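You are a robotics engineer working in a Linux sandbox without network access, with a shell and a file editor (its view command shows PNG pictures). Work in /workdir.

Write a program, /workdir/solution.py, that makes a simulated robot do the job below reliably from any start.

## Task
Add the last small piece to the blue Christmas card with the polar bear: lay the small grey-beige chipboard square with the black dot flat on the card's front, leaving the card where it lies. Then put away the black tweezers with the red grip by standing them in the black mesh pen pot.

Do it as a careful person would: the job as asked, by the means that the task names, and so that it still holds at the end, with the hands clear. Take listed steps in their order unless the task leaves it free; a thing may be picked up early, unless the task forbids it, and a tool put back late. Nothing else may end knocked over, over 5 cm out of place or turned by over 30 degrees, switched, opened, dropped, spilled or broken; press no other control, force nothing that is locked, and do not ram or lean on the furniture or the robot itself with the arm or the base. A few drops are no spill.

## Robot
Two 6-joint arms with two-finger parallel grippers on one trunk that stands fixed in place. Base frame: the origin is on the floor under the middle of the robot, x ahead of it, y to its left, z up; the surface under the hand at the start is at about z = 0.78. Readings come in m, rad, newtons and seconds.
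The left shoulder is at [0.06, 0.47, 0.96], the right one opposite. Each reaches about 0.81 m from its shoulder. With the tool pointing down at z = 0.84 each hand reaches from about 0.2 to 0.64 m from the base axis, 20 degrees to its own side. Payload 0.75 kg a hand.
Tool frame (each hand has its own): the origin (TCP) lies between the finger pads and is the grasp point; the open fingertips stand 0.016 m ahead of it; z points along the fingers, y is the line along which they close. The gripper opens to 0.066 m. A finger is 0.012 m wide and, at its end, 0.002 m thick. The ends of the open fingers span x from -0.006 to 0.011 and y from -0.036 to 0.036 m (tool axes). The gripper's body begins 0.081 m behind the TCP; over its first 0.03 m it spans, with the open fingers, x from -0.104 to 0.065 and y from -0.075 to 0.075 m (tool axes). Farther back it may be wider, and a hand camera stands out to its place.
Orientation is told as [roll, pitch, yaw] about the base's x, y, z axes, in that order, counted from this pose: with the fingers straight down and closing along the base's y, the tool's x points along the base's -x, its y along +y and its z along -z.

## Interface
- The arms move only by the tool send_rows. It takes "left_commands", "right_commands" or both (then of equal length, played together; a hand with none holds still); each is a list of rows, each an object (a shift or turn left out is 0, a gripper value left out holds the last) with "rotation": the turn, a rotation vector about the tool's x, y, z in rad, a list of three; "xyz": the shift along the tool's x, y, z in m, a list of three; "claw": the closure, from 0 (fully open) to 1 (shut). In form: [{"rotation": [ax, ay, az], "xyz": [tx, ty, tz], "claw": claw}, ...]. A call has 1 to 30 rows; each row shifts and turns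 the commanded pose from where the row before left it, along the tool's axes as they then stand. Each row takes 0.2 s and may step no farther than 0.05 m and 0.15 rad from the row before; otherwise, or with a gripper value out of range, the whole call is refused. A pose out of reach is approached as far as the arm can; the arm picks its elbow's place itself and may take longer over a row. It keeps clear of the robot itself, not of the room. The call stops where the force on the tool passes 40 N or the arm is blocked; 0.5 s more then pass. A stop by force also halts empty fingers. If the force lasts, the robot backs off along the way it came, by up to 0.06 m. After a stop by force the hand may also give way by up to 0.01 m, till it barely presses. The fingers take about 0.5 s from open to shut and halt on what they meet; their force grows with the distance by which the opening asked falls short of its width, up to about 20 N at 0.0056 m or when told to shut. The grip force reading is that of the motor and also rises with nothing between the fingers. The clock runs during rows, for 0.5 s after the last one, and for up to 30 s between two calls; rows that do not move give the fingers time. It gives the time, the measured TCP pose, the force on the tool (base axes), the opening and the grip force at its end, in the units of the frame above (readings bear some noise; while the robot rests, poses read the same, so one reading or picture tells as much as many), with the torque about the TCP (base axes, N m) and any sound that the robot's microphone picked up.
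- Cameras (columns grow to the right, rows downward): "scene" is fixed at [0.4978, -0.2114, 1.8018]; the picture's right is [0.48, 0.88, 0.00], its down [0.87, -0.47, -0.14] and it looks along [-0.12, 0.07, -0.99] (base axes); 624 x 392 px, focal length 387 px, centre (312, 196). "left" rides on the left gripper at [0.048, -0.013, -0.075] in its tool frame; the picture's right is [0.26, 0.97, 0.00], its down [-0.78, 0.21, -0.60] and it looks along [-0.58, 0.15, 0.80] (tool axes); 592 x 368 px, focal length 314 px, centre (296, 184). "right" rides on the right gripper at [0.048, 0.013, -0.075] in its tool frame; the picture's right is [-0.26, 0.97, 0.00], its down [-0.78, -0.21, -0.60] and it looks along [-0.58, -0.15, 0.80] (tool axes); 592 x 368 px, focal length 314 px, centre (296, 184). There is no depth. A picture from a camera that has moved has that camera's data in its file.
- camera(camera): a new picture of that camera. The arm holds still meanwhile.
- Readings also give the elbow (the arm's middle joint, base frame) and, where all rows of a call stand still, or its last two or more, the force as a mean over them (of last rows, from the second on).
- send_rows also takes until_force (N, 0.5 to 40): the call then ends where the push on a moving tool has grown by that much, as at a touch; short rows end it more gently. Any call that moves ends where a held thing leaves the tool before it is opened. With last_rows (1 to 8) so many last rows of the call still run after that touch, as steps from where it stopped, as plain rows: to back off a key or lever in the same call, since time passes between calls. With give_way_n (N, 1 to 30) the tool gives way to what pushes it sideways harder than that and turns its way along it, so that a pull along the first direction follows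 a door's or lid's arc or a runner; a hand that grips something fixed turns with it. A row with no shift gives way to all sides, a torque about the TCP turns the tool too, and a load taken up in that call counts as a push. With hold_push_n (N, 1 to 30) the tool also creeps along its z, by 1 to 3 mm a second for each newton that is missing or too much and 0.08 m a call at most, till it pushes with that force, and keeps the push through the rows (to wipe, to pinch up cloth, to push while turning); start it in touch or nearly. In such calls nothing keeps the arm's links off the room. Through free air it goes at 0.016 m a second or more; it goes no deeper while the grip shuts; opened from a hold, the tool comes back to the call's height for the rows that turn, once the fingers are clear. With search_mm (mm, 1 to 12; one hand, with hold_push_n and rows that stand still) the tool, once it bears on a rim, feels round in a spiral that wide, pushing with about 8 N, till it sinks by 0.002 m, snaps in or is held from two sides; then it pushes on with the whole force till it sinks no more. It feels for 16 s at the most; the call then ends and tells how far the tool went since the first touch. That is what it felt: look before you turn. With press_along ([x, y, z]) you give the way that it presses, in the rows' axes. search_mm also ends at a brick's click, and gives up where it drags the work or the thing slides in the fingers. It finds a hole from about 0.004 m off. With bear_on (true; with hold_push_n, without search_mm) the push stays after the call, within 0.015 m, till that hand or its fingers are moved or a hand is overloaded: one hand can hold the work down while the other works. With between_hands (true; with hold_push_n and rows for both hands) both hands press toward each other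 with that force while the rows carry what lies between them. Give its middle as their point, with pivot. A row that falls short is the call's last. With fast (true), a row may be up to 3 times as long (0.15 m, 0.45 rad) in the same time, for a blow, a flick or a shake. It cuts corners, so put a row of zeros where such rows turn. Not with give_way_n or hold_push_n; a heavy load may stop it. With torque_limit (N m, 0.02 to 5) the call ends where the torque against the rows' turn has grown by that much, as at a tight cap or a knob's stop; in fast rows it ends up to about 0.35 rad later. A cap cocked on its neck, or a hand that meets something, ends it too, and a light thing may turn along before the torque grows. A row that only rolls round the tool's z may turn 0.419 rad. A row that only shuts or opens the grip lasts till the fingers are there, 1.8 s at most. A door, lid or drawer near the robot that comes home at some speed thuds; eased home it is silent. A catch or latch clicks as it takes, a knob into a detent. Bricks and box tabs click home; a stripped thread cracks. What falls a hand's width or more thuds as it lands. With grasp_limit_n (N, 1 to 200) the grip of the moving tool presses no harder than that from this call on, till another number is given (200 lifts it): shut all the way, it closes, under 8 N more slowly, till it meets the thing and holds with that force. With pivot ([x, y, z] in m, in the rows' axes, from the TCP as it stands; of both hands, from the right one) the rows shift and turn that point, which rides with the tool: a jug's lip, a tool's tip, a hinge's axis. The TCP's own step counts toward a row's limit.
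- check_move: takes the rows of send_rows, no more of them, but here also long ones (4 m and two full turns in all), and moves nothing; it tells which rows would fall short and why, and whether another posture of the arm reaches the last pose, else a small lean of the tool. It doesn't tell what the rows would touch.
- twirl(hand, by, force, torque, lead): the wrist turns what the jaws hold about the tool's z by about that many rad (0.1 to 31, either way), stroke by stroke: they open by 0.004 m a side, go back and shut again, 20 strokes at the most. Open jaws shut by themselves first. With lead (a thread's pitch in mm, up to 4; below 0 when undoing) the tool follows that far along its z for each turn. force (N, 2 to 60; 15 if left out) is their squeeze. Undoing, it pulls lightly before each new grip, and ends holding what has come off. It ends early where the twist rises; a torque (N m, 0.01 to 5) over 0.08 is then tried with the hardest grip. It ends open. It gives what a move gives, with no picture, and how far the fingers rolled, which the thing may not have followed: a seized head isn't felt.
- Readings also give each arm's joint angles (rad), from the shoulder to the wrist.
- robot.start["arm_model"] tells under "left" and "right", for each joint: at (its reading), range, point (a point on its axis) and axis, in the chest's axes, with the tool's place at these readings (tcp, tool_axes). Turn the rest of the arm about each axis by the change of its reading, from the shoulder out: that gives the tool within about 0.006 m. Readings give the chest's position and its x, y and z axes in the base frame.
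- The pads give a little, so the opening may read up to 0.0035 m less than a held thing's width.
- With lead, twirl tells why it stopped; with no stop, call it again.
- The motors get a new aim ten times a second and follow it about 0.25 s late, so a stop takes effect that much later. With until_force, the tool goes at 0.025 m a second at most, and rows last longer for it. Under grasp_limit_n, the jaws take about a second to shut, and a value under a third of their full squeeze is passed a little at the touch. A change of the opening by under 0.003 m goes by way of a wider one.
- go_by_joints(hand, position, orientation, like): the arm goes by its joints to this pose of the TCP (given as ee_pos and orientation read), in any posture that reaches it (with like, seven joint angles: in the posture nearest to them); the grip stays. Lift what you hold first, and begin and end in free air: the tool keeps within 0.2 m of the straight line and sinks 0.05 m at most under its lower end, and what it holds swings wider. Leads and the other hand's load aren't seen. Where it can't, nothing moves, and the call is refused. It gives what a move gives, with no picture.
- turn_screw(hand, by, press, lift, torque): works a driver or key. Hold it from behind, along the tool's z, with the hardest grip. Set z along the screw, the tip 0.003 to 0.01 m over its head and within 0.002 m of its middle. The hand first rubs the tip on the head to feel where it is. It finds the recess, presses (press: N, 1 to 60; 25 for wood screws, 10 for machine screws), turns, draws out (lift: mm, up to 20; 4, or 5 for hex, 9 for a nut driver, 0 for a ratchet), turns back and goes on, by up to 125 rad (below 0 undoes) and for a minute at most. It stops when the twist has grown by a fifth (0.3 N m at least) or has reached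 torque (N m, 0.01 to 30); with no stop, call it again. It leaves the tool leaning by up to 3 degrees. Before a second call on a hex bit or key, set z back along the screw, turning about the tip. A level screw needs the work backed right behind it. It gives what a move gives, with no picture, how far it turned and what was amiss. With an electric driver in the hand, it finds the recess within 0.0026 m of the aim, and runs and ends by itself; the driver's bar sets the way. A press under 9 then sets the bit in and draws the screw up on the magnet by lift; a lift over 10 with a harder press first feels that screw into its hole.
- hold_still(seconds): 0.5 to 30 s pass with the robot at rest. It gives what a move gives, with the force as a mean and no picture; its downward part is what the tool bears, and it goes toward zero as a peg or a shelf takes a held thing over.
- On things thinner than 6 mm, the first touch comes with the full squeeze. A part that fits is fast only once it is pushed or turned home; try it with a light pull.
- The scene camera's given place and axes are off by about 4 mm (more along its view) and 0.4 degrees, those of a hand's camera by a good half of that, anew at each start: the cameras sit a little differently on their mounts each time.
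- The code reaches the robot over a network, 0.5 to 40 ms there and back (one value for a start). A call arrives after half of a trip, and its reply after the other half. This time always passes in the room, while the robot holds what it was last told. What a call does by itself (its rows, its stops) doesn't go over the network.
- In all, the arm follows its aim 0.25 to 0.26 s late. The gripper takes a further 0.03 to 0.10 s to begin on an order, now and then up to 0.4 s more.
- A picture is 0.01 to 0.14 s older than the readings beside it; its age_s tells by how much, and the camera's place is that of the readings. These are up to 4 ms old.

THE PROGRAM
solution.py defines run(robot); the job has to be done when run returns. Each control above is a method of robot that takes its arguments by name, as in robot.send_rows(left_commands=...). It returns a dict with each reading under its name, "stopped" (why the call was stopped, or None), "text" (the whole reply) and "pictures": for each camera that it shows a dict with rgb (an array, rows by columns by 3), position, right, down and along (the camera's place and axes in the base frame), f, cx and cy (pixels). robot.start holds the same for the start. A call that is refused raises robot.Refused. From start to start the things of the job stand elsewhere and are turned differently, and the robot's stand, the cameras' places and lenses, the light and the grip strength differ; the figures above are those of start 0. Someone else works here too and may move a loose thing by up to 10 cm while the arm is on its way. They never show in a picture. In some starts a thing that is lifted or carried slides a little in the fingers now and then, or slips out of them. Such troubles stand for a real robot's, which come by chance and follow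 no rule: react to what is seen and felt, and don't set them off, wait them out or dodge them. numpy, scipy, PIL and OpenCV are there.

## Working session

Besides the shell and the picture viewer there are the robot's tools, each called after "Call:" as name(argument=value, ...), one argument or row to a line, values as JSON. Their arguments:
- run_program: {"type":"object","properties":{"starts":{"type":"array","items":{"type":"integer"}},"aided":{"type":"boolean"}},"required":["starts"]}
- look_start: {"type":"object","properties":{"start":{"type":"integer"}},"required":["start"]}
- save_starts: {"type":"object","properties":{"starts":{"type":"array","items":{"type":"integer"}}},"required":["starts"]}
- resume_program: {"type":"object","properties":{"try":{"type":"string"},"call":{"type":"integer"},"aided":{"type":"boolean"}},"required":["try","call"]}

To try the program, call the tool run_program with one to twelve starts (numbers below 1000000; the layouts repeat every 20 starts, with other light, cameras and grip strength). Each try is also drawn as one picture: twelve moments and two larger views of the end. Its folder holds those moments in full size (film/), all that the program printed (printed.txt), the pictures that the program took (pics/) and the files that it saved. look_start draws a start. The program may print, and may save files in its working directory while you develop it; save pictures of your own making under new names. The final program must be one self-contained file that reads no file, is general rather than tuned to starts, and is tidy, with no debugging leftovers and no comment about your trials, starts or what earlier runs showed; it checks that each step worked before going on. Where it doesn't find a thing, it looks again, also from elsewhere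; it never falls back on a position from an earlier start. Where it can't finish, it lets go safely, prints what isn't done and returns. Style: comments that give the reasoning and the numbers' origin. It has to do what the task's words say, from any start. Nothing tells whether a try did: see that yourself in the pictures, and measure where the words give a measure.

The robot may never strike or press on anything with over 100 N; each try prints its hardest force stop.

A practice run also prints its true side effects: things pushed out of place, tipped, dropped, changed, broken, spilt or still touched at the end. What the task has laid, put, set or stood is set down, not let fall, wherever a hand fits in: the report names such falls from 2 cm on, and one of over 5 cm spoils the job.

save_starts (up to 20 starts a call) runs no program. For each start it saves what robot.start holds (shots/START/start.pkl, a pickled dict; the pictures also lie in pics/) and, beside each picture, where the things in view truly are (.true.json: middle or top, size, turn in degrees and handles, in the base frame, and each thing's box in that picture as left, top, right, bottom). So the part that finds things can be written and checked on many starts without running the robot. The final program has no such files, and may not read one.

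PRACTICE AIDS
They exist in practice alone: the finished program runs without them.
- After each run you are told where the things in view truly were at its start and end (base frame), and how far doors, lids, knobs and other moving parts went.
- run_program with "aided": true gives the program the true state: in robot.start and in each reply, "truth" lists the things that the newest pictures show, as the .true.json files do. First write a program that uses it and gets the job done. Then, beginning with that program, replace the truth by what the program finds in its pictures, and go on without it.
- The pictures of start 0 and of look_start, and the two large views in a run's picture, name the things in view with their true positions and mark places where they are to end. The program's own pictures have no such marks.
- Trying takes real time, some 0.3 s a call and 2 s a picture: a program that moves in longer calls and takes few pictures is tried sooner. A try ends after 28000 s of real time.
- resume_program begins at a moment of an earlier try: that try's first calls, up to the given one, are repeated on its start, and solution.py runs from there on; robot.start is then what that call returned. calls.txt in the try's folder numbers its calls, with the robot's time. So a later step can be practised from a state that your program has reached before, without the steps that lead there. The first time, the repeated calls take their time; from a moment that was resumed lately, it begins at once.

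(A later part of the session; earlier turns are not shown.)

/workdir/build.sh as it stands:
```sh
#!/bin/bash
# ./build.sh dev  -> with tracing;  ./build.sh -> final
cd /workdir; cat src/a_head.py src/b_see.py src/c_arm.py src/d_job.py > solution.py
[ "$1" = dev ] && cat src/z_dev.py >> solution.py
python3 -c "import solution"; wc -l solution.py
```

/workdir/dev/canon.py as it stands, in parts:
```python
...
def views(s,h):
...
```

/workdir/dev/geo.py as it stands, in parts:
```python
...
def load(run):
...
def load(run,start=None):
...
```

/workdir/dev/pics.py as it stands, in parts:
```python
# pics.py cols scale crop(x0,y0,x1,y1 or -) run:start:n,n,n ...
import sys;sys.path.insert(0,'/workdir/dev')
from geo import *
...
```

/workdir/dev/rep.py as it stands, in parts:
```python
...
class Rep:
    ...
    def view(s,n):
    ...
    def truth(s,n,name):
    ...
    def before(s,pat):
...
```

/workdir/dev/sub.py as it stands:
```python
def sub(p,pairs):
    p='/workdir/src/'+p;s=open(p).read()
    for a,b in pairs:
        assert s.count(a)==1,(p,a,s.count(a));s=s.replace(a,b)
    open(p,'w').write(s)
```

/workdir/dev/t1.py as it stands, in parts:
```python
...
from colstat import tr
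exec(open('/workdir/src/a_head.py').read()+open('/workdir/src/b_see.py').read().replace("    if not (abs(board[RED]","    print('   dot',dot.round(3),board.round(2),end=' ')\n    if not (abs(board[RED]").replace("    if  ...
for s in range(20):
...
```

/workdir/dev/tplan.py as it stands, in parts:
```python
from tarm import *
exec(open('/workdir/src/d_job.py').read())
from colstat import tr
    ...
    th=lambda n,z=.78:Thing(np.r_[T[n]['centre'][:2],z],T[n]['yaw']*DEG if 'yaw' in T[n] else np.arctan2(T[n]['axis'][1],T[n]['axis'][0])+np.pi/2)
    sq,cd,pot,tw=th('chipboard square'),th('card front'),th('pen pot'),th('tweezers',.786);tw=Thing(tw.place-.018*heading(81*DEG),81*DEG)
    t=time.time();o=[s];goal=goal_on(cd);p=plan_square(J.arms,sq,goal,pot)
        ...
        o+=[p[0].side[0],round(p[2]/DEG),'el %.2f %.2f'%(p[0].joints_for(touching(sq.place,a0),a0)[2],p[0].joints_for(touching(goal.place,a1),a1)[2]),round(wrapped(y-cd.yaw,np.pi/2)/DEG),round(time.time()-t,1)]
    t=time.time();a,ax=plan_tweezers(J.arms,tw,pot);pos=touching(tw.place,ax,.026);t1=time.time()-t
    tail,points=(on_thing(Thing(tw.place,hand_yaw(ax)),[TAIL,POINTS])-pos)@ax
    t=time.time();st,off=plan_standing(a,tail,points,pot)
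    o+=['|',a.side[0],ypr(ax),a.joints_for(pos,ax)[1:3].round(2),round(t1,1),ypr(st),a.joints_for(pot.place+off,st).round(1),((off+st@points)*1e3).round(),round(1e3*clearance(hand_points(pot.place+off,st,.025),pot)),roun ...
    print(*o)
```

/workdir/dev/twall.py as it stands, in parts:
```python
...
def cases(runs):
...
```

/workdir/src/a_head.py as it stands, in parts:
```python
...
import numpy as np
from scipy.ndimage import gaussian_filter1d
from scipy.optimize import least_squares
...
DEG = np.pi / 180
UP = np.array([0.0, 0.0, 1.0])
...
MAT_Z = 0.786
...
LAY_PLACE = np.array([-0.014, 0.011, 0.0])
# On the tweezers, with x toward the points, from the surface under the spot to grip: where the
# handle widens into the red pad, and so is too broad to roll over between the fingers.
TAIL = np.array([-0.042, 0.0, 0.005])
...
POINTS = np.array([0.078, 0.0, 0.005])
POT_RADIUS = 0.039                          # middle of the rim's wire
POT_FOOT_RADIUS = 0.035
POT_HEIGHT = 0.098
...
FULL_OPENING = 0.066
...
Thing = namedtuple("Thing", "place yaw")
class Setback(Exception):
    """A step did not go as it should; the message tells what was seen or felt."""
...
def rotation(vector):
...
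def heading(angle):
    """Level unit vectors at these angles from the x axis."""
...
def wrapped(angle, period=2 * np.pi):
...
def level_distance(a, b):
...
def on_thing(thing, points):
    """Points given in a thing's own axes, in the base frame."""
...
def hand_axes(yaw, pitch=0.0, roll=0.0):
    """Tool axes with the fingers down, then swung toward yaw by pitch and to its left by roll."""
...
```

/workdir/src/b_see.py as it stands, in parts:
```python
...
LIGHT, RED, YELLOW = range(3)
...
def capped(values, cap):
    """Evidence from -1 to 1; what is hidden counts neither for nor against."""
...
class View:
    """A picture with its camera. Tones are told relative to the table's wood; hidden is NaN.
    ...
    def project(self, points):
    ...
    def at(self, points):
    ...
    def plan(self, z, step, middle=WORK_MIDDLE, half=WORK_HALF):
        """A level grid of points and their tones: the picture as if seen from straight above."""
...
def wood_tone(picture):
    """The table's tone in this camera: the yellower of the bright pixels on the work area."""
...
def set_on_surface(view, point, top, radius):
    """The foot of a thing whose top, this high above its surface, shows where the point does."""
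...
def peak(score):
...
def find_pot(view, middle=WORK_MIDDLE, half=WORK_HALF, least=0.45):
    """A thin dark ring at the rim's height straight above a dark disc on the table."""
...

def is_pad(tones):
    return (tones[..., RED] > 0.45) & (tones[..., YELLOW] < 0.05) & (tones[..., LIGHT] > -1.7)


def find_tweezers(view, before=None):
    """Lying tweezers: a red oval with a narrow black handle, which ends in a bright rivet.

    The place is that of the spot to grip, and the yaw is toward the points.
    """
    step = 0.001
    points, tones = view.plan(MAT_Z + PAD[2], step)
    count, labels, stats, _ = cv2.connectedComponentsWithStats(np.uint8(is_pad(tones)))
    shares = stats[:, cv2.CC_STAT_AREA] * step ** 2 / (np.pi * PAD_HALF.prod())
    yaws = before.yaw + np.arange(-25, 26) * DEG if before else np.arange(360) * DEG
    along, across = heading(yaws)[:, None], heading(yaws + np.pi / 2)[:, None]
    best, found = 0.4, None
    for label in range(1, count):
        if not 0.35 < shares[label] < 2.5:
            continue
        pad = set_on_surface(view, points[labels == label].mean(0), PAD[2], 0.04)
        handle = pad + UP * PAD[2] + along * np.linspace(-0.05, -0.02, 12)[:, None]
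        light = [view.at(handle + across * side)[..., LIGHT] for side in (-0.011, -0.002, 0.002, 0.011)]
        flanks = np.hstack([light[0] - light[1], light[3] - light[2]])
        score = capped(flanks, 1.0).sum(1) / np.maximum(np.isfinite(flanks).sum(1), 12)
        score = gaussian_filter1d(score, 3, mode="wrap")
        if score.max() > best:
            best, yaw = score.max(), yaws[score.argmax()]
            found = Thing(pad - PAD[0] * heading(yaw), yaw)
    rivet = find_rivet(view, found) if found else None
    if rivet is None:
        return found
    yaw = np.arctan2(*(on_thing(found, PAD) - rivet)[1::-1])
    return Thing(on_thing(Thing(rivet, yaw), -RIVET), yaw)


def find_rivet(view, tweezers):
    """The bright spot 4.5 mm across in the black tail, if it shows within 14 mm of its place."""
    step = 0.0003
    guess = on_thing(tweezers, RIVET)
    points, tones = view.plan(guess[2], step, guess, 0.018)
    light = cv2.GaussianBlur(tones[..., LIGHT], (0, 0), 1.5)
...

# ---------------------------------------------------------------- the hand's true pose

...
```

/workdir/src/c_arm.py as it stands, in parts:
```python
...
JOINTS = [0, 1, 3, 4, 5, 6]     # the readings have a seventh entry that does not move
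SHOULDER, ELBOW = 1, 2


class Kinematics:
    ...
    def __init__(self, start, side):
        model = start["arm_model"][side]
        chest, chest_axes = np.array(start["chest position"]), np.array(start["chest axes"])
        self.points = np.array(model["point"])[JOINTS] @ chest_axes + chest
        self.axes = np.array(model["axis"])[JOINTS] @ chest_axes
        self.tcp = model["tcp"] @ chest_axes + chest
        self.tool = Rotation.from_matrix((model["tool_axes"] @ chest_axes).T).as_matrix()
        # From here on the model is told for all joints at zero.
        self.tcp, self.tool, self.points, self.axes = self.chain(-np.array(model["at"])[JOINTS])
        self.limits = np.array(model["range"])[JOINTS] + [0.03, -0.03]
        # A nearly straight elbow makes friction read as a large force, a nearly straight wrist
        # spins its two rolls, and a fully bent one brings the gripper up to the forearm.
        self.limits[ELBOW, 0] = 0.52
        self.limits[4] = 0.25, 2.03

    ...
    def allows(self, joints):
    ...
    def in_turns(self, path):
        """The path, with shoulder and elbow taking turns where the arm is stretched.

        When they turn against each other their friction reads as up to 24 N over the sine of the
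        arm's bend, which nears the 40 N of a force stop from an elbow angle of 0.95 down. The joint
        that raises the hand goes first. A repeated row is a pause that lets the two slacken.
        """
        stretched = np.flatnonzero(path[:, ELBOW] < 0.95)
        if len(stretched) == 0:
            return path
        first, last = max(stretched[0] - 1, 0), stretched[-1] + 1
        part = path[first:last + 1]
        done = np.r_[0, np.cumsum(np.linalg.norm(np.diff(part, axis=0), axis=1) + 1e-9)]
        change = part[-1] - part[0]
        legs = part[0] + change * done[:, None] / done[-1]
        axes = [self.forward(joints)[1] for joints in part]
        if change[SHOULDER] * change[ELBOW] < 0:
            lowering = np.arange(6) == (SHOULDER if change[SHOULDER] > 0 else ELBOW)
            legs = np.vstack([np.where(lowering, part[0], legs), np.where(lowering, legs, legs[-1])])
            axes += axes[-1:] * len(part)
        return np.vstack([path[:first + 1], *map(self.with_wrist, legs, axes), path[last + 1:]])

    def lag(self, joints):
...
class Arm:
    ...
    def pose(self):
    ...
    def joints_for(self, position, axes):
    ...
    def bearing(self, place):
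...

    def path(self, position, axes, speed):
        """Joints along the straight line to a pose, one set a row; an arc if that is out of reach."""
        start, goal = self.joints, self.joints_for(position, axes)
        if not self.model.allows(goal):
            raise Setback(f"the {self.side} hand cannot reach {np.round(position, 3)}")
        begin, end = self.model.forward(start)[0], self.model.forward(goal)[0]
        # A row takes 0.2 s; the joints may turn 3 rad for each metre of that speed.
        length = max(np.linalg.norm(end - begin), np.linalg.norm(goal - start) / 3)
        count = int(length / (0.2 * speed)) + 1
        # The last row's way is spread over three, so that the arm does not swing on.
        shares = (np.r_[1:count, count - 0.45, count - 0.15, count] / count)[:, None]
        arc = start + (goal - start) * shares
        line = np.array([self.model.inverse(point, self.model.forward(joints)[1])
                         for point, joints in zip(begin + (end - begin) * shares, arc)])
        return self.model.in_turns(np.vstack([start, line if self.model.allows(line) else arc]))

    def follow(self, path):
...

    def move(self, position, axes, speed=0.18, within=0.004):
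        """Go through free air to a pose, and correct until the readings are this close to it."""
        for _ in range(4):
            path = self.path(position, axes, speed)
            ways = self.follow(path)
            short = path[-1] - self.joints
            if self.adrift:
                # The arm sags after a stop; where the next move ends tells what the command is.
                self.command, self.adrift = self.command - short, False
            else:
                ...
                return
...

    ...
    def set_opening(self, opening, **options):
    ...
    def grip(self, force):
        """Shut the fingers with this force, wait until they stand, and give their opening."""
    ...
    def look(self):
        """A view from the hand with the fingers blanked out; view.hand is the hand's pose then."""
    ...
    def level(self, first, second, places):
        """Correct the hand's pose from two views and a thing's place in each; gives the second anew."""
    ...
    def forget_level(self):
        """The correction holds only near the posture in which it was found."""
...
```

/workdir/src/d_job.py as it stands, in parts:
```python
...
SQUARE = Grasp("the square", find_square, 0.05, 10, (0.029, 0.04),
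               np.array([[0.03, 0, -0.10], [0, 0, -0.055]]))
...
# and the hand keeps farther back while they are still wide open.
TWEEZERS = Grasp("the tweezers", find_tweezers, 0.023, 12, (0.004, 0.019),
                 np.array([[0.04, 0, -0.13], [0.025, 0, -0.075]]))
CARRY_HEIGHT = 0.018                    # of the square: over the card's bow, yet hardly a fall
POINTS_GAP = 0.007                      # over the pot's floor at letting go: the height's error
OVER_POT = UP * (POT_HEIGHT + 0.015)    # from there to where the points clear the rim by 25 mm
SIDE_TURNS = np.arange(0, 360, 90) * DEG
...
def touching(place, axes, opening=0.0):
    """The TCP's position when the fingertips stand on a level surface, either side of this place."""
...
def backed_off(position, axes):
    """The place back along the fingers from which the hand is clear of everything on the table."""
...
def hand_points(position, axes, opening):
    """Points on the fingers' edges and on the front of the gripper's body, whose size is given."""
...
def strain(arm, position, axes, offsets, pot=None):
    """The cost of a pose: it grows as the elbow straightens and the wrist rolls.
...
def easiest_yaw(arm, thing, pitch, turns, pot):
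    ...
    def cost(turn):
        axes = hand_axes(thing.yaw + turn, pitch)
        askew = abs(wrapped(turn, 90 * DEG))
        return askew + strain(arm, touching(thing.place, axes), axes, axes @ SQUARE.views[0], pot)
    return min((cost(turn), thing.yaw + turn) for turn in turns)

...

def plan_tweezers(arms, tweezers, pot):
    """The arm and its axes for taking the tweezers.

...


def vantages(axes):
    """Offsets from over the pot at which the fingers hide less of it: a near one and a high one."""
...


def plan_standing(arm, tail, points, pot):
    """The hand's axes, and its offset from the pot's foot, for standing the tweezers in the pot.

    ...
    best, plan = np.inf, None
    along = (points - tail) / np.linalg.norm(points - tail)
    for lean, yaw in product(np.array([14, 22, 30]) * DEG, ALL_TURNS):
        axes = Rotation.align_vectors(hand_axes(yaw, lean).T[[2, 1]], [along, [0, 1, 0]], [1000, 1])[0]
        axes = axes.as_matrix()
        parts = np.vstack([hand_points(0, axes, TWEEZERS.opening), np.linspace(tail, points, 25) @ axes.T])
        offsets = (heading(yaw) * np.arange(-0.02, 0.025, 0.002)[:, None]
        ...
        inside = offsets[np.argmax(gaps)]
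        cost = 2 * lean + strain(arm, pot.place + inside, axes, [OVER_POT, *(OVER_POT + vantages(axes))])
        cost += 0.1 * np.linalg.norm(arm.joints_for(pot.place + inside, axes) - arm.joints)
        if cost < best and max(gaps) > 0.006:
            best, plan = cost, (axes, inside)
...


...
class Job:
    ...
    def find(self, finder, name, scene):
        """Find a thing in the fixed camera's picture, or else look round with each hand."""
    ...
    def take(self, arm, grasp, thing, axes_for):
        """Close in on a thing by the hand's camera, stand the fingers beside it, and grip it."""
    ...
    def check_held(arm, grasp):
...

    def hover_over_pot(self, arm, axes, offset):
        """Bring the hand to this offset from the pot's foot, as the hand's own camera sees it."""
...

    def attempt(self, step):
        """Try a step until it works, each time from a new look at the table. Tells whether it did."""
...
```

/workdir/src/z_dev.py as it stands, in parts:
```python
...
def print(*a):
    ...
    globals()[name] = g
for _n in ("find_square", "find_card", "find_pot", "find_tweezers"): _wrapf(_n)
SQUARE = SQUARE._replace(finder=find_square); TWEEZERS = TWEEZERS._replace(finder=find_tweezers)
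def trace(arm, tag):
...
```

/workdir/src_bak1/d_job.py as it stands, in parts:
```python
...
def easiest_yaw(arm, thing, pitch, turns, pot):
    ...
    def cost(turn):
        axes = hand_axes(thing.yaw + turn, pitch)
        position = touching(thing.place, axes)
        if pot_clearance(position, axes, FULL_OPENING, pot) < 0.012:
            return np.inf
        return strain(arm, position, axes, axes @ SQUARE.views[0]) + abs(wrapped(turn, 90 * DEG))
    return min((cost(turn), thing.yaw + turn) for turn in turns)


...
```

View /tmp/a.png

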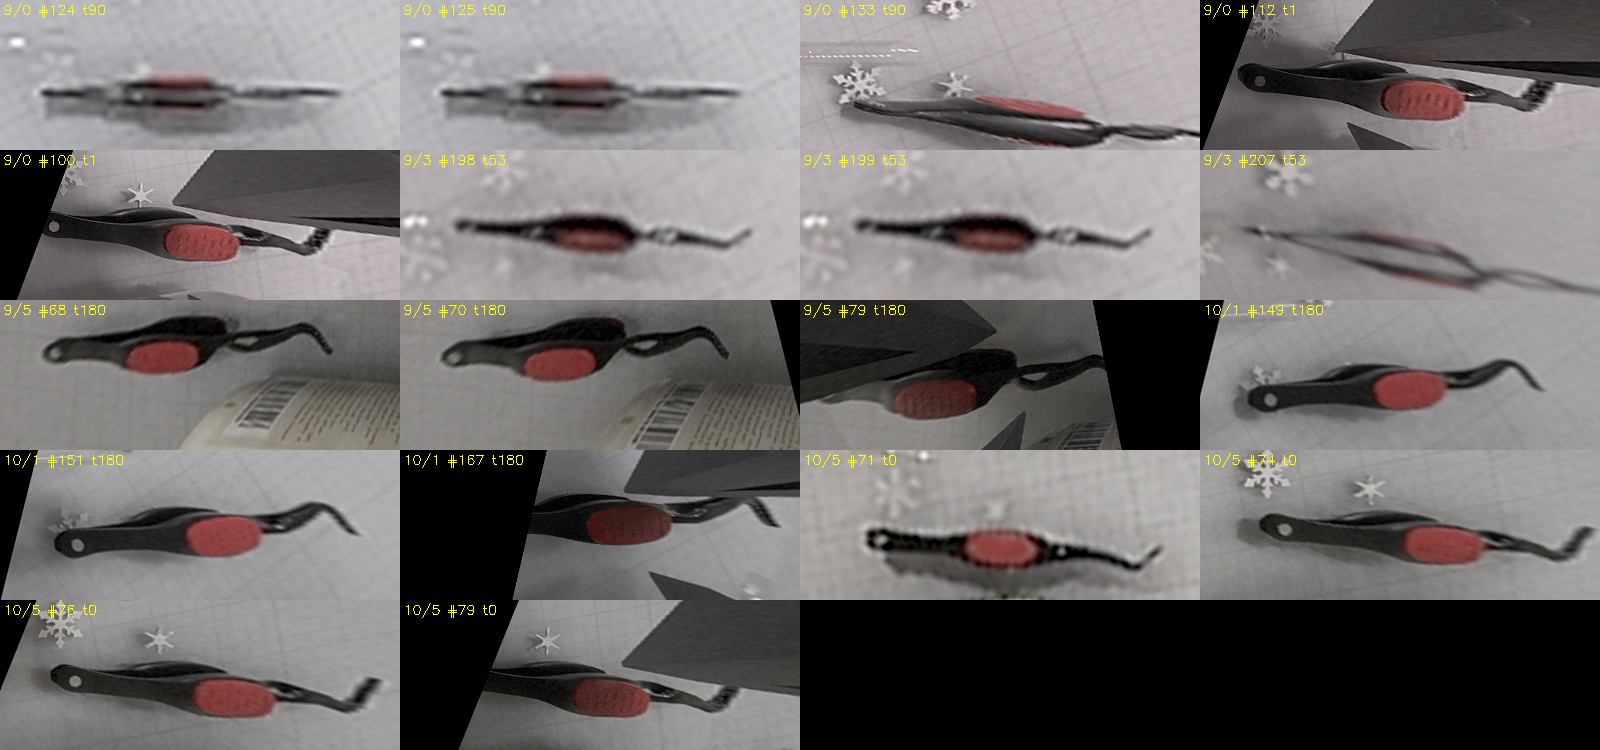

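```bash
cd /workdir && cp -r src src_bak2 && cat > /tmp/e.py <<'EOF'
import sys;sys.path.insert(0,'/workdir/dev')
from sub import sub
s=open('/workdir/src/a_head.py').read()
a=s.index("# On the tweezers, with x");b=s.index("POT_RADIUS =")
s=s[:a]+'''# On the tweezers, with x along them, from the surface under the spot to grip. That spot is
# on the red pad at their middle, where they are too broad to roll over between the fingers.
PAD = np.array([0.004, 0.0, 0.010])
PAD_AREA = np.pi * 0.0145 * 0.007
ENDS = np.array([[-0.057, 0.0, 0.005], [0.064, 0.0, 0.005]])
'''+s[b:]
open('/workdir/src/a_head.py','w').write(s)
s=open('/workdir/src/b_see.py').read()
a=s.index("def is_pad(");b=s.index("# ---------------------------------------------------------------- the hand's true pose")
s=s[:a]+'''def is_pad(tones):
    return (tones[..., RED] > 0.3) & (tones[..., YELLOW] < 0.02) & (tones[..., LIGHT] > -2.0)


def find_tweezers(view, before=None):
    """Lying tweezers: a red patch in the middle of a thin dark line.

    The place is that of the spot to grip. The yaw is toward the points, or the same way as before.
    """
    step = 0.001
    points, tones = view.plan(MAT_Z + PAD[2], step)
    red = is_pad(tones)
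    # Lying on edge they show just a sliver of the pad on either side; these count as one patch.
    count, labels = cv2.connectedComponents(cv2.dilate(np.uint8(red), np.ones((11, 11))))
    yaws = np.arange(0, 360, 2) * DEG
    grid = (heading(yaws)[:, None, None] * np.linspace(0.02, 0.05, 11)[:, None, None]
            + heading(yaws + np.pi / 2)[:, None, None] * np.arange(-16, 17)[:, None] * step)
    best, found = 0.35, None
    for label in range(1, count):
        patch = points[red & (labels == label)]
        if not 0.05 < len(patch) * step ** 2 / PAD_AREA < 2.5:
            continue
        pad = set_on_surface(view, patch.mean(0), PAD[2], 0.04)
        # By direction from the pad and offset to the side: is it darker there than 10 mm either way?
        light = view.at(pad + UP * PAD[2] / 2 + grid)[..., LIGHT]
        ridge = np.fmin(light[..., :-20], light[..., 20:]) - light[..., 10:-10]
        dark, seen = capped(ridge, 0.7).sum(1), np.isfinite(ridge).sum(1)
        dark_line, seen_line = (half + np.roll(half, len(yaws) // 2, axis=0)[:, ::-1] for half in (dark, seen))
        score = gaussian_filter(dark_line / np.maximum(seen_line, 10), 1.5, mode=["wrap", "nearest"])
        if score.max() > best:
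            best, turn = score.max(), peak(score)[0]
            ways = [turn, turn - len(yaws) // 2]
            # The points are narrower than the handle.
            way = min(ways, key=lambda i: abs(wrapped(yaws[i] - before.yaw)) if before
                      else np.maximum(capped(ridge[i], 1.5), 0).sum())
            found = Thing(pad - PAD[0] * heading(yaws[way]), yaws[way])
        DBG.append((pad.round(3), round(len(patch) * step ** 2 / PAD_AREA, 2), round(float(score.max()), 2)))
    return found
DBG = []


def shows_in_pot(view, pot):
    """Whether the tweezers' pad shows halfway down inside the pot: 10 square mm of it at least."""
    points, tones = view.plan(pot.place[2] + POT_HEIGHT / 2, 0.001, pot.place, POT_RADIUS)
    return is_pad(tones)[level_distance(points, pot.place) < 0.03].sum() >= 10


'''+s[b:]
open('/workdir/src/b_see.py','w').write(s)
sub('a_head.py',[("import gaussian_filter1d","import gaussian_filter, gaussian_filter1d")])
EOF
python3 /tmp/e.py; cat > dev/twall2.py <<'EOF'
from twall import *
import collections
st=collections.defaultdict(list);false=[]
for run,start,R,n in cases(eval(sys.argv[1])):
    t=R.truth(n,'tweezers');v=R.view(n);DBG.clear();r=find_tweezers(v)
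    c=np.r_[t['centre'][:2],.79];px=v.project(c);inview=(px>10).all() and (px<np.array(v.tones.shape[1::-1])-10).all()
    kind='scene' if R.E[n]['cam']=='scene' else 'hover' if v.hand[0][2]<.83 else 'far' if v.hand[0][2]<.95 else 'high'
    for d in DBG:
        if level_distance(d[0],c)>.03: false.append((d[2],d[1],*d[0],run,start,n))
    if not inview: continue
    kind+=' flat' if t['tilt']<25 else ' flip' if t['tilt']>150 else ' edge'
    if r is None or level_distance(r.place,c)>.03: print('MISS',run,start,n,kind,t['centre'],r,DBG);continue
    dy=wrapped(r.yaw-t['yaw']*DEG-np.pi);e=(on_thing(r,PAD)-c)@rotation(UP*(t['yaw']*DEG+np.pi))
    d=max(DBG,key=lambda d:d[2]);st[kind].append((e[0]*1e3,e[1]*1e3,wrapped(dy,np.pi)/DEG,abs(dy)>1.5,d[1],d[2]))
for k,v in sorted(st.items()):
    v=np.array(v);print(k,len(v),'mean',v.mean(0).round(2),'sd',v.std(0).round(1)[:3],'min',v.min(0).round(2)[4:],'max',v.max(0)[4])
print(sorted(false)[::-1][:6])
EOF
cd dev && time python3 twall2.py "range(7,11)" 2>&1 | sed 's/np.float64//g' | cut -c1-420 | tail -40
```

```text
MISS 7 10 56 far flat [0.688, -0.139, 0.791] Thing(place=array([ 0.6638101 , -0.15888771,  0.786     ]), yaw=(1.4311699866353502)) [(array([ 0.664, -0.155,  0.786]), 0.81, 0.75)]
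MISS 9 0 129 high edge [0.685, -0.18, 0.794] None []
MISS 9 0 141 high edge [0.685, -0.18, 0.794] None []
MISS 9 0 153 high edge [0.685, -0.18, 0.794] None []
MISS 9 0 165 high edge [0.685, -0.18, 0.794] None []
MISS 9 0 177 high edge [0.685, -0.18, 0.794] None []
MISS 9 0 189 high edge [0.685, -0.18, 0.794] None []
MISS 9 0 201 high edge [0.685, -0.18, 0.794] None []
MISS 9 3 203 high edge [0.674, -0.153, 0.794] None [(array([ 0.65 , -0.146,  0.786]), 0.93, 0.25)]
MISS 9 3 207 far edge [0.674, -0.153, 0.794] None []
MISS 9 3 215 high edge [0.674, -0.153, 0.794] None [(array([ 0.651, -0.147,  0.786]), 0.99, 0.22)]
MISS 9 3 219 far edge [0.674, -0.153, 0.794] None []
MISS 9 3 227 high edge [0.674, -0.153, 0.794] None [(array([ 0.651, -0.146,  0.786]), 0.91, 0.2)]
MISS 9 3 231 far edge [0.674, -0.153, 0.794] None []
MISS 9 3 239 high edge [0.674, -0.153, 0.794] None [(array([ 0.653, -0.147,  0.786]), 1.1, 0.22)]
MISS 9 3 243 far edge [0.674, -0.153, 0.794] None []
MISS 10 1 203 far flip [0.669, -0.198, 0.795] Thing(place=array([ 0.6607031 , -0.22981404,  0.786     ]), yaw=(1.53588974175501)) [(array([ 0.661, -0.226,  0.786]), 0.84, 0.76)]
MISS 10 1 205 far flip [0.669, -0.198, 0.795] Thing(place=array([ 0.65780271, -0.22746679,  0.786     ]), yaw=(1.53588974175501)) [(array([ 0.658, -0.223,  0.786]), 0.82, 0.73)]
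MISS 10 4 176 hover flat [0.691, -0.189, 0.79] None [(array([ 0.697, -0.179,  0.786]), 1.18, 0.32)]
far edge 7 mean [  6.15 -12.5   -6.     0.71   0.47   0.6 ] sd [0.7 0.2 0. ] min [0.45 0.57] max 0.49
far flat 143 mean [-2.2   2.34 -3.11  0.    1.09  0.77] sd [10.  10.6  3.4] min [0.77 0.65] max 1.48
far flip 10 mean [ 0.8  -4.48  3.4   0.4   1.2   0.75] sd [6.4 8.4 2.2] min [0.95 0.7 ] max 1.31
hover flat 144 mean [ 2.31 -3.03 -2.92  0.14  1.06  0.76] sd [4.4 3.6 3.9] min [0.35 0.36] max 1.46
hover flip 27 mean [ 1.24 -2.81  4.44  0.41  1.13  0.76] sd [8.9 4.1 4.2] min [0.84 0.56] max 1.52
[(0.33, 0.84, (0.768), (-0.644), (0.78), 9, '5', 68), (0.19, 1.51, (0.773), (-0.648), (0.78), 9, '5', 70), (0.12, 0.25, (0.737), (-0.253), (0.786), 10, '3', 154), (0.1, 0.08, (0.723), (-0.251), (0.786), 10, '3', 256), (0.06, 0.07, (0.729), (-0.254), (0.786), 10, '3', 184)]
real	0m36.201s
user	0m35.338s
sys	0m3.322s
```

```bash
cd /workdir/dev && cat > twall3.py <<'EOF'
from twall import *
import collections
st=collections.defaultdict(list);false=[]
def it():
    for d in sorted(glob.glob('/workdir/runs/*')):
        run,start=int(d.split('/')[-1][:3]),d.split('start')[-1]
        if run not in eval(sys.argv[1]): continue
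        R=Rep(run,start);last=None
        for n in R.pics:
            if R.E[n]['cam']=='scene':
                t=truth(R.E[n]['r'],'tweezers')
                if t and t!=last: last=t;yield (run,start,n),R.view(n),t,R.truth(n,'pen pot')
    if len(sys.argv)>2:
      for s in sorted(int(x.split('/')[-1]) for x in glob.glob('/workdir/shots/*')):
        p=pickle.load(open(f'/workdir/shots/{s}/start.pkl','rb'))['pictures']['scene'];yield s,View(p,wood_tone(p)),tr(s)['tweezers'],tr(s)['pen pot']
for tag,v,t,pt in it():
    DBG.clear();r=find_tweezers(v);c=np.r_[t['centre'][:2],.79];tilt=t.get('tilt',0)
    for d in DBG:
        if level_distance(d[0],c)>.03: false.append((d[2],d[1],*d[0],tag))
    pot=find_pot(v)
    if level_distance(c,np.array(pt['centre']))<.04: print('IN POT',tag,t['centre'],tilt,pot and shows_in_pot(v,pot),r);continue
    if pot and shows_in_pot(v,pot): print('FALSE IN POT',tag)
    kind='flat' if tilt<25 else 'flip' if tilt>150 else 'edge'
    if r is None or level_distance(r.place,c)>.03: print('MISS',tag,kind,t['centre'],r,DBG);continue
    dy=wrapped(r.yaw-t['yaw']*DEG-np.pi);e=(on_thing(r,PAD)-c)@rotation(UP*(t['yaw']*DEG+np.pi))
    d=max(DBG,key=lambda d:d[2]);st[kind].append((e[0]*1e3,e[1]*1e3,wrapped(dy,np.pi)/DEG,abs(dy)>1.5,d[1],d[2]))
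for k,v in sorted(st.items()):
    v=np.array(v);print(k,len(v),'mean',v.mean(0).round(2),'sd',v.std(0).round(1)[:3],'min',v.min(0).round(2)[4:],'max',v.max(0)[4])
print(sorted(false,key=lambda f:-f[0])[:6])
EOF
time python3 twall3.py "range(7,11)" all 2>&1 | sed 's/np.float64//g' | cut -c1-420 | tail -40
```

```text
IN POT (9, '5', 183) [0.433, -0.245, 0.83] 84 True Thing(place=array([0.23652481, 0.06078322, 0.78      ]), yaw=(1.5707963267948966))
IN POT (9, '7', 119) [0.318, -0.283, 0.831] 86 True None
edge 3 mean [-4.55 -3.6   0.67  0.    0.38  0.6 ] sd [3.  2.2 2.6] min [0.21 0.55] max 0.6
flat 64 mean [-3.43 -3.12 -4.81  0.    1.25  0.78] sd [4.1 4.1 0.6] min [1.14 0.7 ] max 1.34
flip 6 mean [-1.55 -9.73  3.5   0.    1.24  0.81] sd [2.2 2.4 0.5] min [1.21 0.79] max 1.27
[(0.58, 0.12, (0.237), (0.065), (0.78), (9, '5', 183)), (0.57, 0.14, (0.237), (0.072), (0.78), (10, '5', 106)), (0.55, 0.15, (0.237), (0.066), (0.78), (9, '5', 124)), (0.54, 0.15, (0.237), (0.065), (0.78), (10, '5', 180)), (0.51, 0.18, (0.237), (0.064), (0.78), (7, '5', 3)), (0.51, 0.18, (0.237), (0.064), (0.78), (9, '5', 3))]
real	0m31.567s
user	0m32.132s
sys	0m7.322s
```

```bash
cd /workdir && cat > /tmp/e.py <<'EOF'
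import sys;sys.path.insert(0,'/workdir/dev')
from sub import sub
sub('b_see.py',[("light = view.at(pad + UP * PAD[2] / 2 + grid)[..., LIGHT]","light = np.exp(view.at(pad + UP * PAD[2] / 2 + grid)[..., LIGHT])"),
("capped(ridge, 0.7).sum(1)","capped(ridge, 0.35).sum(1)"),
("np.maximum(capped(ridge[i], 1.5), 0).sum())","np.fmax(ridge[i], 0).sum())"),
('''        if score.max() > best:
            best, turn =''','''        if before and level_distance(pad, before.place) < 0.02:
            score += 0.25   # the fingers, as dark as the tweezers, may be right beside them by now
        if score.max() > best:
            best, turn ='''),
])
EOF
python3 /tmp/e.py; cd dev; (python3 twall3.py "range(7,11)" all 2>&1 | sed 's/np.float64//g' | cut -c1-320 | tail -10) & (python3 twall2.py "range(7,11)" 2>&1 | sed 's/np.float64//g' | cut -c1-320 | grep -v "edge \[" > /tmp/o2); wait; cat /tmp/o2
```

```text
IN POT (9, '5', 183) [0.433, -0.245, 0.83] 84 True Thing(place=array([ 0.43951875, -0.25575745,  0.78      ]), yaw=(1.5707963267948966))
IN POT (9, '7', 119) [0.318, -0.283, 0.831] 86 True None
edge 3 mean [-4.55 -3.6   0.    0.    0.38  0.67] sd [3.  2.2 2.2] min [0.21 0.59] max 0.6
flat 64 mean [-3.43 -3.12 -4.91  0.33  1.25  0.77] sd [4.1 4.1 0.6] min [1.14 0.61] max 1.34
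flip 6 mean [-1.55 -9.73  3.5   0.33  1.24  0.82] sd [2.2 2.4 0.5] min [1.21 0.78] max 1.27
[(0.2, 0.05, (0.393), (-0.278), (0.78), (9, '5', 3)), (0.19, 0.21, (0.78), (-0.591), (0.78), (7, '10', 3)), (0.18, 0.06, (0.393), (-0.279), (0.78), (7, '5', 3)), (0.18, 0.06, (0.393), (-0.279), (0.78), (10, '5', 3)), (0.18, 0.06, (0.393), (-0.279), (0.78), (10, '5', 106)), (0.18, 0.07, (0.391), (-0.275), (0.78), (10, '
MISS 10 1 203 far flip [0.669, -0.198, 0.795] Thing(place=array([ 0.6607031 , -0.22981404,  0.786     ]), yaw=(1.53588974175501)) [(array([ 0.661, -0.226,  0.786]), 0.84, 0.78)]
MISS 10 3 29 hover flat [0.688, -0.189, 0.791] None [(array([ 0.694, -0.188,  0.786]), 0.93, 0.35)]
MISS 10 4 176 hover flat [0.691, -0.189, 0.79] None [(array([ 0.697, -0.179,  0.786]), 1.18, 0.33)]
far edge 7 mean [  6.15 -12.5   -6.     1.     0.47   0.59] sd [0.7 0.2 0. ] min [0.45 0.56] max 0.49
far flat 144 mean [-2.32  2.47 -2.88  0.94  1.08  0.77] sd [10.  10.7  3.4] min [0.77 0.61] max 1.48
far flip 11 mean [-1.71 -3.4   3.64  0.82  1.17  0.7 ] sd [10.   8.8  2.3] min [0.82 0.57] max 1.31
hover flat 143 mean [ 2.32 -3.02 -4.2   0.93  1.06  0.7 ] sd [4.4 3.6 2.8] min [0.35 0.35] max 1.46
hover flip 27 mean [ 1.24 -2.81  4.96  0.59  1.13  0.66] sd [8.9 4.1 4.5] min [0.84 0.47] max 1.52
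[(0.26, 0.84, (0.768), (-0.644), (0.78), 9, '5', 68), (0.1, 1.51, (0.773), (-0.648), (0.78), 9, '5', 70), (0.06, 0.25, (0.737), (-0.253), (0.786), 10, '3', 154), (0.06, 0.08, (0.723), (-0.251), (0.786), 10, '3', 256), (0.03, 0.07, (0.729), (-0.254), (0.786), 10, '3', 184)]
```

```bash
cd /workdir && cat > /tmp/e.py <<'EOF'
import sys;sys.path.insert(0,'/workdir/dev')
from sub import sub
sub('b_see.py',[('''            # The points are narrower than the handle.
            way = min(ways, key=lambda i: abs(wrapped(yaws[i] - before.yaw)) if before
                      else np.fmax(ridge[i], 0).sum())
''','''            # Less black shows toward the points than toward the handle.
            way = min(ways, key=lambda i: abs(wrapped(yaws[i] - before.yaw)) if before
                      else np.sum(light[i, :, 8:-8] < 0.4))
'''),
])
sub('c_arm.py',[
("SHOULDER, ELBOW = 1, 2\n","SHOULDER, ELBOW, WRIST = 1, 2, 4\nSTRETCHED = 0.95                # the elbow's angle under which friction can stop a move, see in_turns\n"),
("self.limits[4] = 0.25, 2.03","self.limits[WRIST] = 0.25, 2.03"),
("path[:, ELBOW] < 0.95","path[:, ELBOW] < STRETCHED"),
("        return np.vstack([path[:first + 1], *map(self.with_wrist, legs, axes), path[last + 1:]])\n",
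"""        legs = np.array(list(map(self.with_wrist, legs, axes)))
        legs[:, WRIST] = np.clip(legs[:, WRIST], *self.limits[WRIST])
        return np.vstack([path[:first + 1], legs, path[last + 1:]])
"""),
('''    def path(self, position, axes, speed):
        """Joints along the straight line to a pose, one set a row; an arc if that is out of reach."""
        start, goal = self.joints, self.joints_for(position, axes)
''','''    def path(self, position, axes, speed, via=None, eased=True):
        """Joints along the straight line to a pose, one set a row; an arc if that is out of reach.

        With via, the hand first takes on its new axes on the way to that point.
        """
        lead = [self.joints] if via is None else self.path(via, axes, speed, eased=False)
        start, goal = lead[-1], self.joints_for(position, axes)
'''),
("shares = (np.r_[1:count, count - 0.45, count - 0.15, count] / count)[:, None]","shares = (np.r_[1:count, [count - 0.45, count - 0.15] * eased, count] / count)[:, None]"),
("        return self.model.in_turns(np.vstack([start, line if self.model.allows(line) else arc]))\n",
 "        path = np.vstack([start, line if self.model.allows(line) else arc])\n        return np.vstack([lead, self.model.in_turns(path)[1:]])\n"),
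('''    def move(self, position, axes, speed=0.18, within=0.004):''','''    def move(self, position, axes, speed=0.18, within=0.004, via=None):'''),
("            path = self.path(position, axes, speed)\n","            path, via = self.path(position, axes, speed, via), None\n"),
])
s=open('/workdir/src/d_job.py').read()
a=s.index("    def hover_over_pot");b=s.index("    def attempt(")
s=s[:a]+'''    def enter_pot(self, arm, axes, inside):
        """Sight the pot from beside it, dip the tweezers in halfway, and sight it again from there."""
        near, high = vantages(axes)
        # The hand has its full height before the tweezers come within 3 cm of the pot.
        above = self.pot.place + inside + OVER_POT
        via = above + 0.07 * heading(np.arctan2(*(arm.pose[0] - above)[1::-1]))
        for vantage in (near, high, near, high, near):
            arm.move(self.pot.place + inside + OVER_POT + vantage, axes, within=0.015, via=via)
            seen, via = find_pot(arm.look(), self.pot.place, 0.18, least=0.3), None
            if seen:
                self.pot, via = seen, seen.place + inside + OVER_POT
                self.check_held(arm, TWEEZERS)
                arm.move(seen.place + inside + HALFWAY, axes, speed=0.1, within=0.01, via=via)
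                seen = find_pot(arm.look(), seen.place, 0.09, least=0.2)
            if seen and level_distance(seen.place, self.pot.place) < 0.025:
                self.pot = seen
                return
        raise Setback("the hand does not see the pot")

    def stow_tweezers(self):
        scene = self.scene()
        self.pot = self.find(find_pot, "the pot", scene)
        if shows_in_pot(scene, self.pot):
            return
        tweezers = self.find(find_tweezers, TWEEZERS.name, scene)
        turned = Thing(on_thing(tweezers, [2 * PAD[0], 0, 0]), tweezers.yaw + np.pi)
        arm, tweezers, _ = plan_tweezers(self.arms, [tweezers, turned], self.pot)
        tweezers = self.take(arm, TWEEZERS, tweezers, lambda seen: plan_tweezers([arm], [seen], self.pot)[2])
        position, axes = arm.pose
        standing, inside = plan_standing(arm, (on_thing(tweezers, ENDS) - position) @ axes, self.pot)
        trace(arm, "gripped")
        arm.move(position + UP * CARRY_HEIGHT, axes, speed=0.08, within=0.02)
        self.check_held(arm, TWEEZERS)
        # The gripper's body reaches 0.15 m from the TCP: nearer the pot it must not swing low.
        if level_distance(position, self.pot.place) < 0.2:
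            arm.move(backed_off(position, axes), axes, within=0.02)
        arm.forget_level()
        self.enter_pot(arm, standing, inside)
        low = self.pot.place + inside
        arm.move(low, standing, speed=0.05, within=0.006, via=low + HALFWAY)
        self.check_held(arm, TWEEZERS)
        trace(arm, "low")
        arm.set_opening(arm.opening + 0.007)
        del self.taken_from[arm]
        trace(arm, "released")
        arm.move(low + OVER_POT, standing, speed=0.06, within=0.02)
        arm.set_opening(FULL_OPENING)
        arm.move(low + OVER_POT + vantages(standing)[0], standing, within=0.02)
        view = arm.look()
        if not shows_in_pot(view, find_pot(view, self.pot.place, 0.12, least=0.3) or self.pot):
            raise Setback("the hand does not see the tweezers in the pot")

'''+s[b:]
a=s.index("def plan_tweezers");b=s.index("def vantages")
s=s[:a]+'''def plan_tweezers(arms, ways, pot):
    """The arm, the way round and the hand's axes for taking the tweezers; rather the first way.

    The more the fingers lean along the tweezers, the less the hand has to swing to stand them
    up; at 45 degrees its camera is only 15 mm over the table. To reach far and to keep off what
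    lies beyond, the hand also rolls and yaws outward. The roll is small, or the outer finger
    would pass over the 9 mm high handle; the yaw just turns the tweezers as the grip shuts.
    """
    options = []
    for arm, way, pitch, skew in product(arms, ways, np.array([42, 34, 26]) * DEG, np.arange(-48, 49, 4) * DEG):
        outward = arm.bearing(way.place) - way.yaw
        cost = abs(skew - 8 * DEG * np.sin(outward)) - 2 * pitch + 0.7 * (way is not ways[0])
        cost += 5 * level_distance(pot.place, arm.shoulder)
        options.append((cost, arm, way, hand_axes(way.yaw + skew, pitch, 12 * DEG * np.sin(outward - skew))))
    best, plan = np.inf, None
    for cost, arm, way, axes in sorted(options, key=lambda option: option[0]):
        if cost < best:
            cost += strain(arm, touching(way.place, axes), axes, TWEEZERS.views @ axes.T, pot)
        if cost < best:
            best, plan = cost, (arm, way, axes)
    if plan is None:
        raise Setback("no hand can get at the tweezers")
    return plan


'''+s[b:]
open('/workdir/src/d_job.py','w').write(s)
sub('d_job.py',[
("find_tweezers, 0.023, 12, (0.004, 0.019),","find_tweezers, 0.025, 16, (0.004, 0.02),"),
("POINTS_GAP = 0.007                      # over the pot's floor at letting go: the height's error\n",
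 "POINTS_GAP = 0.009                      # over the pot's floor at letting go: the height's error\nHALFWAY = UP * 0.035                    # from there to where the fingertips clear the rim by 5 mm\n"),
("def plan_standing(arm, tail, points, pot):","def plan_standing(arm, ends, pot):"),
("    along = (points - tail) / np.linalg.norm(points - tail)\n","    tail, points = ends\n    along = (points - tail) / np.linalg.norm(points - tail)\n"),
("hand_points(0, axes, TWEEZERS.opening)","hand_points(0, axes, 0.02)"),
("cost = 2 * lean + strain(","cost = 2 * abs(lean - 22 * DEG) + strain("),
("max(gaps) > 0.006","max(gaps) > 0.003"),
('''        askew = abs(wrapped(turn, 90 * DEG))
        return askew + strain(arm, touching(thing.place, axes), axes, axes @ SQUARE.views[0], pot)
''','''        position = touching(thing.place, axes)
        # A stretched arm cannot carry the square on a level.
        stretched = arm.joints_for(position, axes)[ELBOW] < STRETCHED + 0.06
        askew = abs(wrapped(turn, 90 * DEG))
        return askew + 0.6 * stretched + strain(arm, position, axes, axes @ SQUARE.views[0], pot)
'''),
])
s=open('/workdir/dev/tplan.py').read()
s=s.replace("tw.place-.018*","tw.place-.004*").replace("a,ax=plan_tweezers(J.arms,tw,pot)","a,_,ax=plan_tweezers(J.arms,[tw],pot)").replace("[TAIL,POINTS]","ENDS").replace("plan_standing(a,tail,points,pot)","plan_standing(a,np.array([tail,points]),pot)").replace("st,.025)","st,.021)")
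open('/workdir/dev/tplan.py','w').write(s)
EOF
python3 /tmp/e.py; cd dev; (python3 twall3.py "range(7,11)" all 2>&1 | sed 's/np.float64//g' | cut -c1-200 | tail -4) & python3 tplan.py > /tmp/o2; wait; cat /tmp/o2
```

```text
edge 3 mean [-4.55 -3.6   0.    0.    0.38  0.67] sd [3.  2.2 2.2] min [0.21 0.59] max 0.6
flat 64 mean [-3.43 -3.12 -4.91  0.    1.25  0.77] sd [4.1 4.1 0.6] min [1.14 0.61] max 1.34
flip 6 mean [-1.55 -9.73  3.5   0.    1.24  0.82] sd [2.2 2.4 0.5] min [1.21 0.78] max 1.27
[(0.2, 0.05, (0.393), (-0.278), (0.78), (9, '5', 3)), (0.19, 0.21, (0.78), (-0.591), (0.78), (7, '10', 3)), (0.18, 0.06, (0.393), (-0.279), (0.78), (7, '5', 3)), (0.18, 0.06, (0.393), (-0.279), (0.78)
0 r 10 el 1.19 1.73 0 0.2 | r (73, 42, -9) [1.11 0.75] 0.0 (-45, -26, 0) [0.3 0.4 1.8 0.4 1.2 0.9] [ 4. -4. 12.] 9 0.2
1 l 10 el 1.69 1.18 0 0.1 | r (73, 42, -9) [1.11 0.75] 0.0 (-45, -26, 0) [0.3 0.3 2.  0.4 1.1 0.8] [ 4. -4. 12.] 9 0.3
2 l 10 el 1.76 1.11 0 0.1 | r (73, 42, -9) [1.11 0.75] 0.0 (-45, -26, 0) [0.1 0.3 2.  0.4 1.2 0.7] [ 4. -4. 12.] 9 0.2
3 r 20 el 1.02 1.64 0 0.2 | r (73, 42, -9) [1.11 0.76] 0.0 (-30, -26, 0) [0.4 0.3 2.  0.4 1.2 0.7] [ 5. -3. 12.] 9 0.2
4 l 0 el 1.65 1.05 0 0.1 | r (73, 42, -9) [1.11 0.75] 0.0 (-60, -26, 0) [0.2 0.4 1.8 0.5 1.2 1. ] [ 3. -5. 12.] 9 0.2
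5 l 28 el 2.20 1.16 0 0.1 | r (73, 42, -9) [1.11 0.76] 0.0 (-60, -26, 0) [0.4 0.5 1.6 0.5 1.2 1.2] [ 3. -5. 12.] 9 0.3
6 l 10 el 2.01 1.03 0 0.1 | r (73, 42, -9) [1.11 0.75] 0.0 (-60, -26, 0) [0.  0.4 1.8 0.4 1.2 0.9] [ 3. -5. 12.] 9 0.3
7 l 28 el 1.90 1.02 0 0.2 | r (61, 42, -7) [1.12 0.72] 0.0 (-30, -26, 0) [0.4 0.3 2.  0.4 1.2 0.8] [ 5. -3. 12.] 9 0.3
8 r 28 el 0.76 1.99 0 0.2 | r (73, 42, -9) [1.11 0.75] 0.0 (-60, -26, 0) [0.2 0.5 1.7 0.5 1.2 1. ] [ 3. -5. 12.] 9 0.3
9 l 10 el 2.00 1.19 0 0.2 | r (73, 42, -9) [1.11 0.76] 0.0 (-30, -26, 0) [0.5 0.4 1.9 0.4 1.2 0.8] [ 5. -3. 12.] 9 0.3
10 l 0 el 1.95 1.29 0 0.1 | r (61, 42, -7) [1.12 0.72] 0.0 (-60, -26, 0) [0.1 0.4 1.8 0.5 1.2 0.9] [ 3. -5. 12.] 9 0.3
11 l 0 el 1.81 1.21 0 0.3 | r (73, 42, -9) [1.11 0.76] 0.0 (-45, -26, 0) [0.4 0.4 1.8 0.5 1.2 1. ] [ 4. -4. 12.] 9 0.3
12 l 10 el 1.96 1.19 0 0.1 | r (73, 42, -9) [1.11 0.76] 0.0 (-60, -26, 0) [0.1 0.3 1.9 0.4 1.2 0.9] [ 3. -5. 12.] 9 0.4
13 l 0 el 1.75 1.18 0 0.1 | r (73, 42, -9) [1.11 0.76] 0.0 (-45, -26, 0) [0.3 0.4 1.8 0.4 1.2 0.9] [ 4. -4. 12.] 9 0.3
14 l 10 el 1.94 1.11 0 0.3 | r (73, 42, -9) [1.11 0.76] 0.0 (-45, -26, 0) [0.1 0.3 2.  0.4 1.2 0.7] [ 4. -4. 12.] 9 0.2
15 l 10 el 1.71 1.12 0 0.1 | r (73, 42, -9) [1.11 0.76] 0.0 (-30, -26, 0) [0.3 0.2 2.  0.4 1.2 0.7] [ 5. -3. 12.] 9 0.5
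16 l 0 el 1.78 1.02 0 0.1 | r (61, 42, -7) [1.13 0.72] 0.0 (-60, -26, 0) [0.1 0.3 1.9 0.5 1.2 0.9] [ 3. -5. 12.] 9 0.3
17 l 28 el 2.05 1.06 0 0.2 | r (73, 42, -9) [1.11 0.76] 0.0 (-45, -26, 0) [0.3 0.3 1.9 0.4 1.2 0.9] [ 4. -4. 12.] 9 0.2
18 l 20 el 1.98 1.19 0 0.1 | r (73, 42, -9) [1.11 0.76] 0.0 (-45, -26, 0) [0.  0.3 2.  0.3 1.2 0.6] [ 4. -4. 12.] 9 0.2
19 l 20 el 2.01 1.08 -15 0.1 | r (73, 42, -9) [1.11 0.76] 0.0 (-60, -26, 0) [0.4 0.4 1.7 0.5 1.1 1.2] [ 3. -5. 12.] 9 0.2
```

```bash
cd /workdir && sed -i 's/for _n in ("find_square", "find_card", "find_pot", "find_tweezers")/for _n in ("find_square", "find_card", "find_pot", "find_tweezers", "shows_in_pot")/' src/z_dev.py && ./build.sh dev
```

```text
1271 solution.py
```

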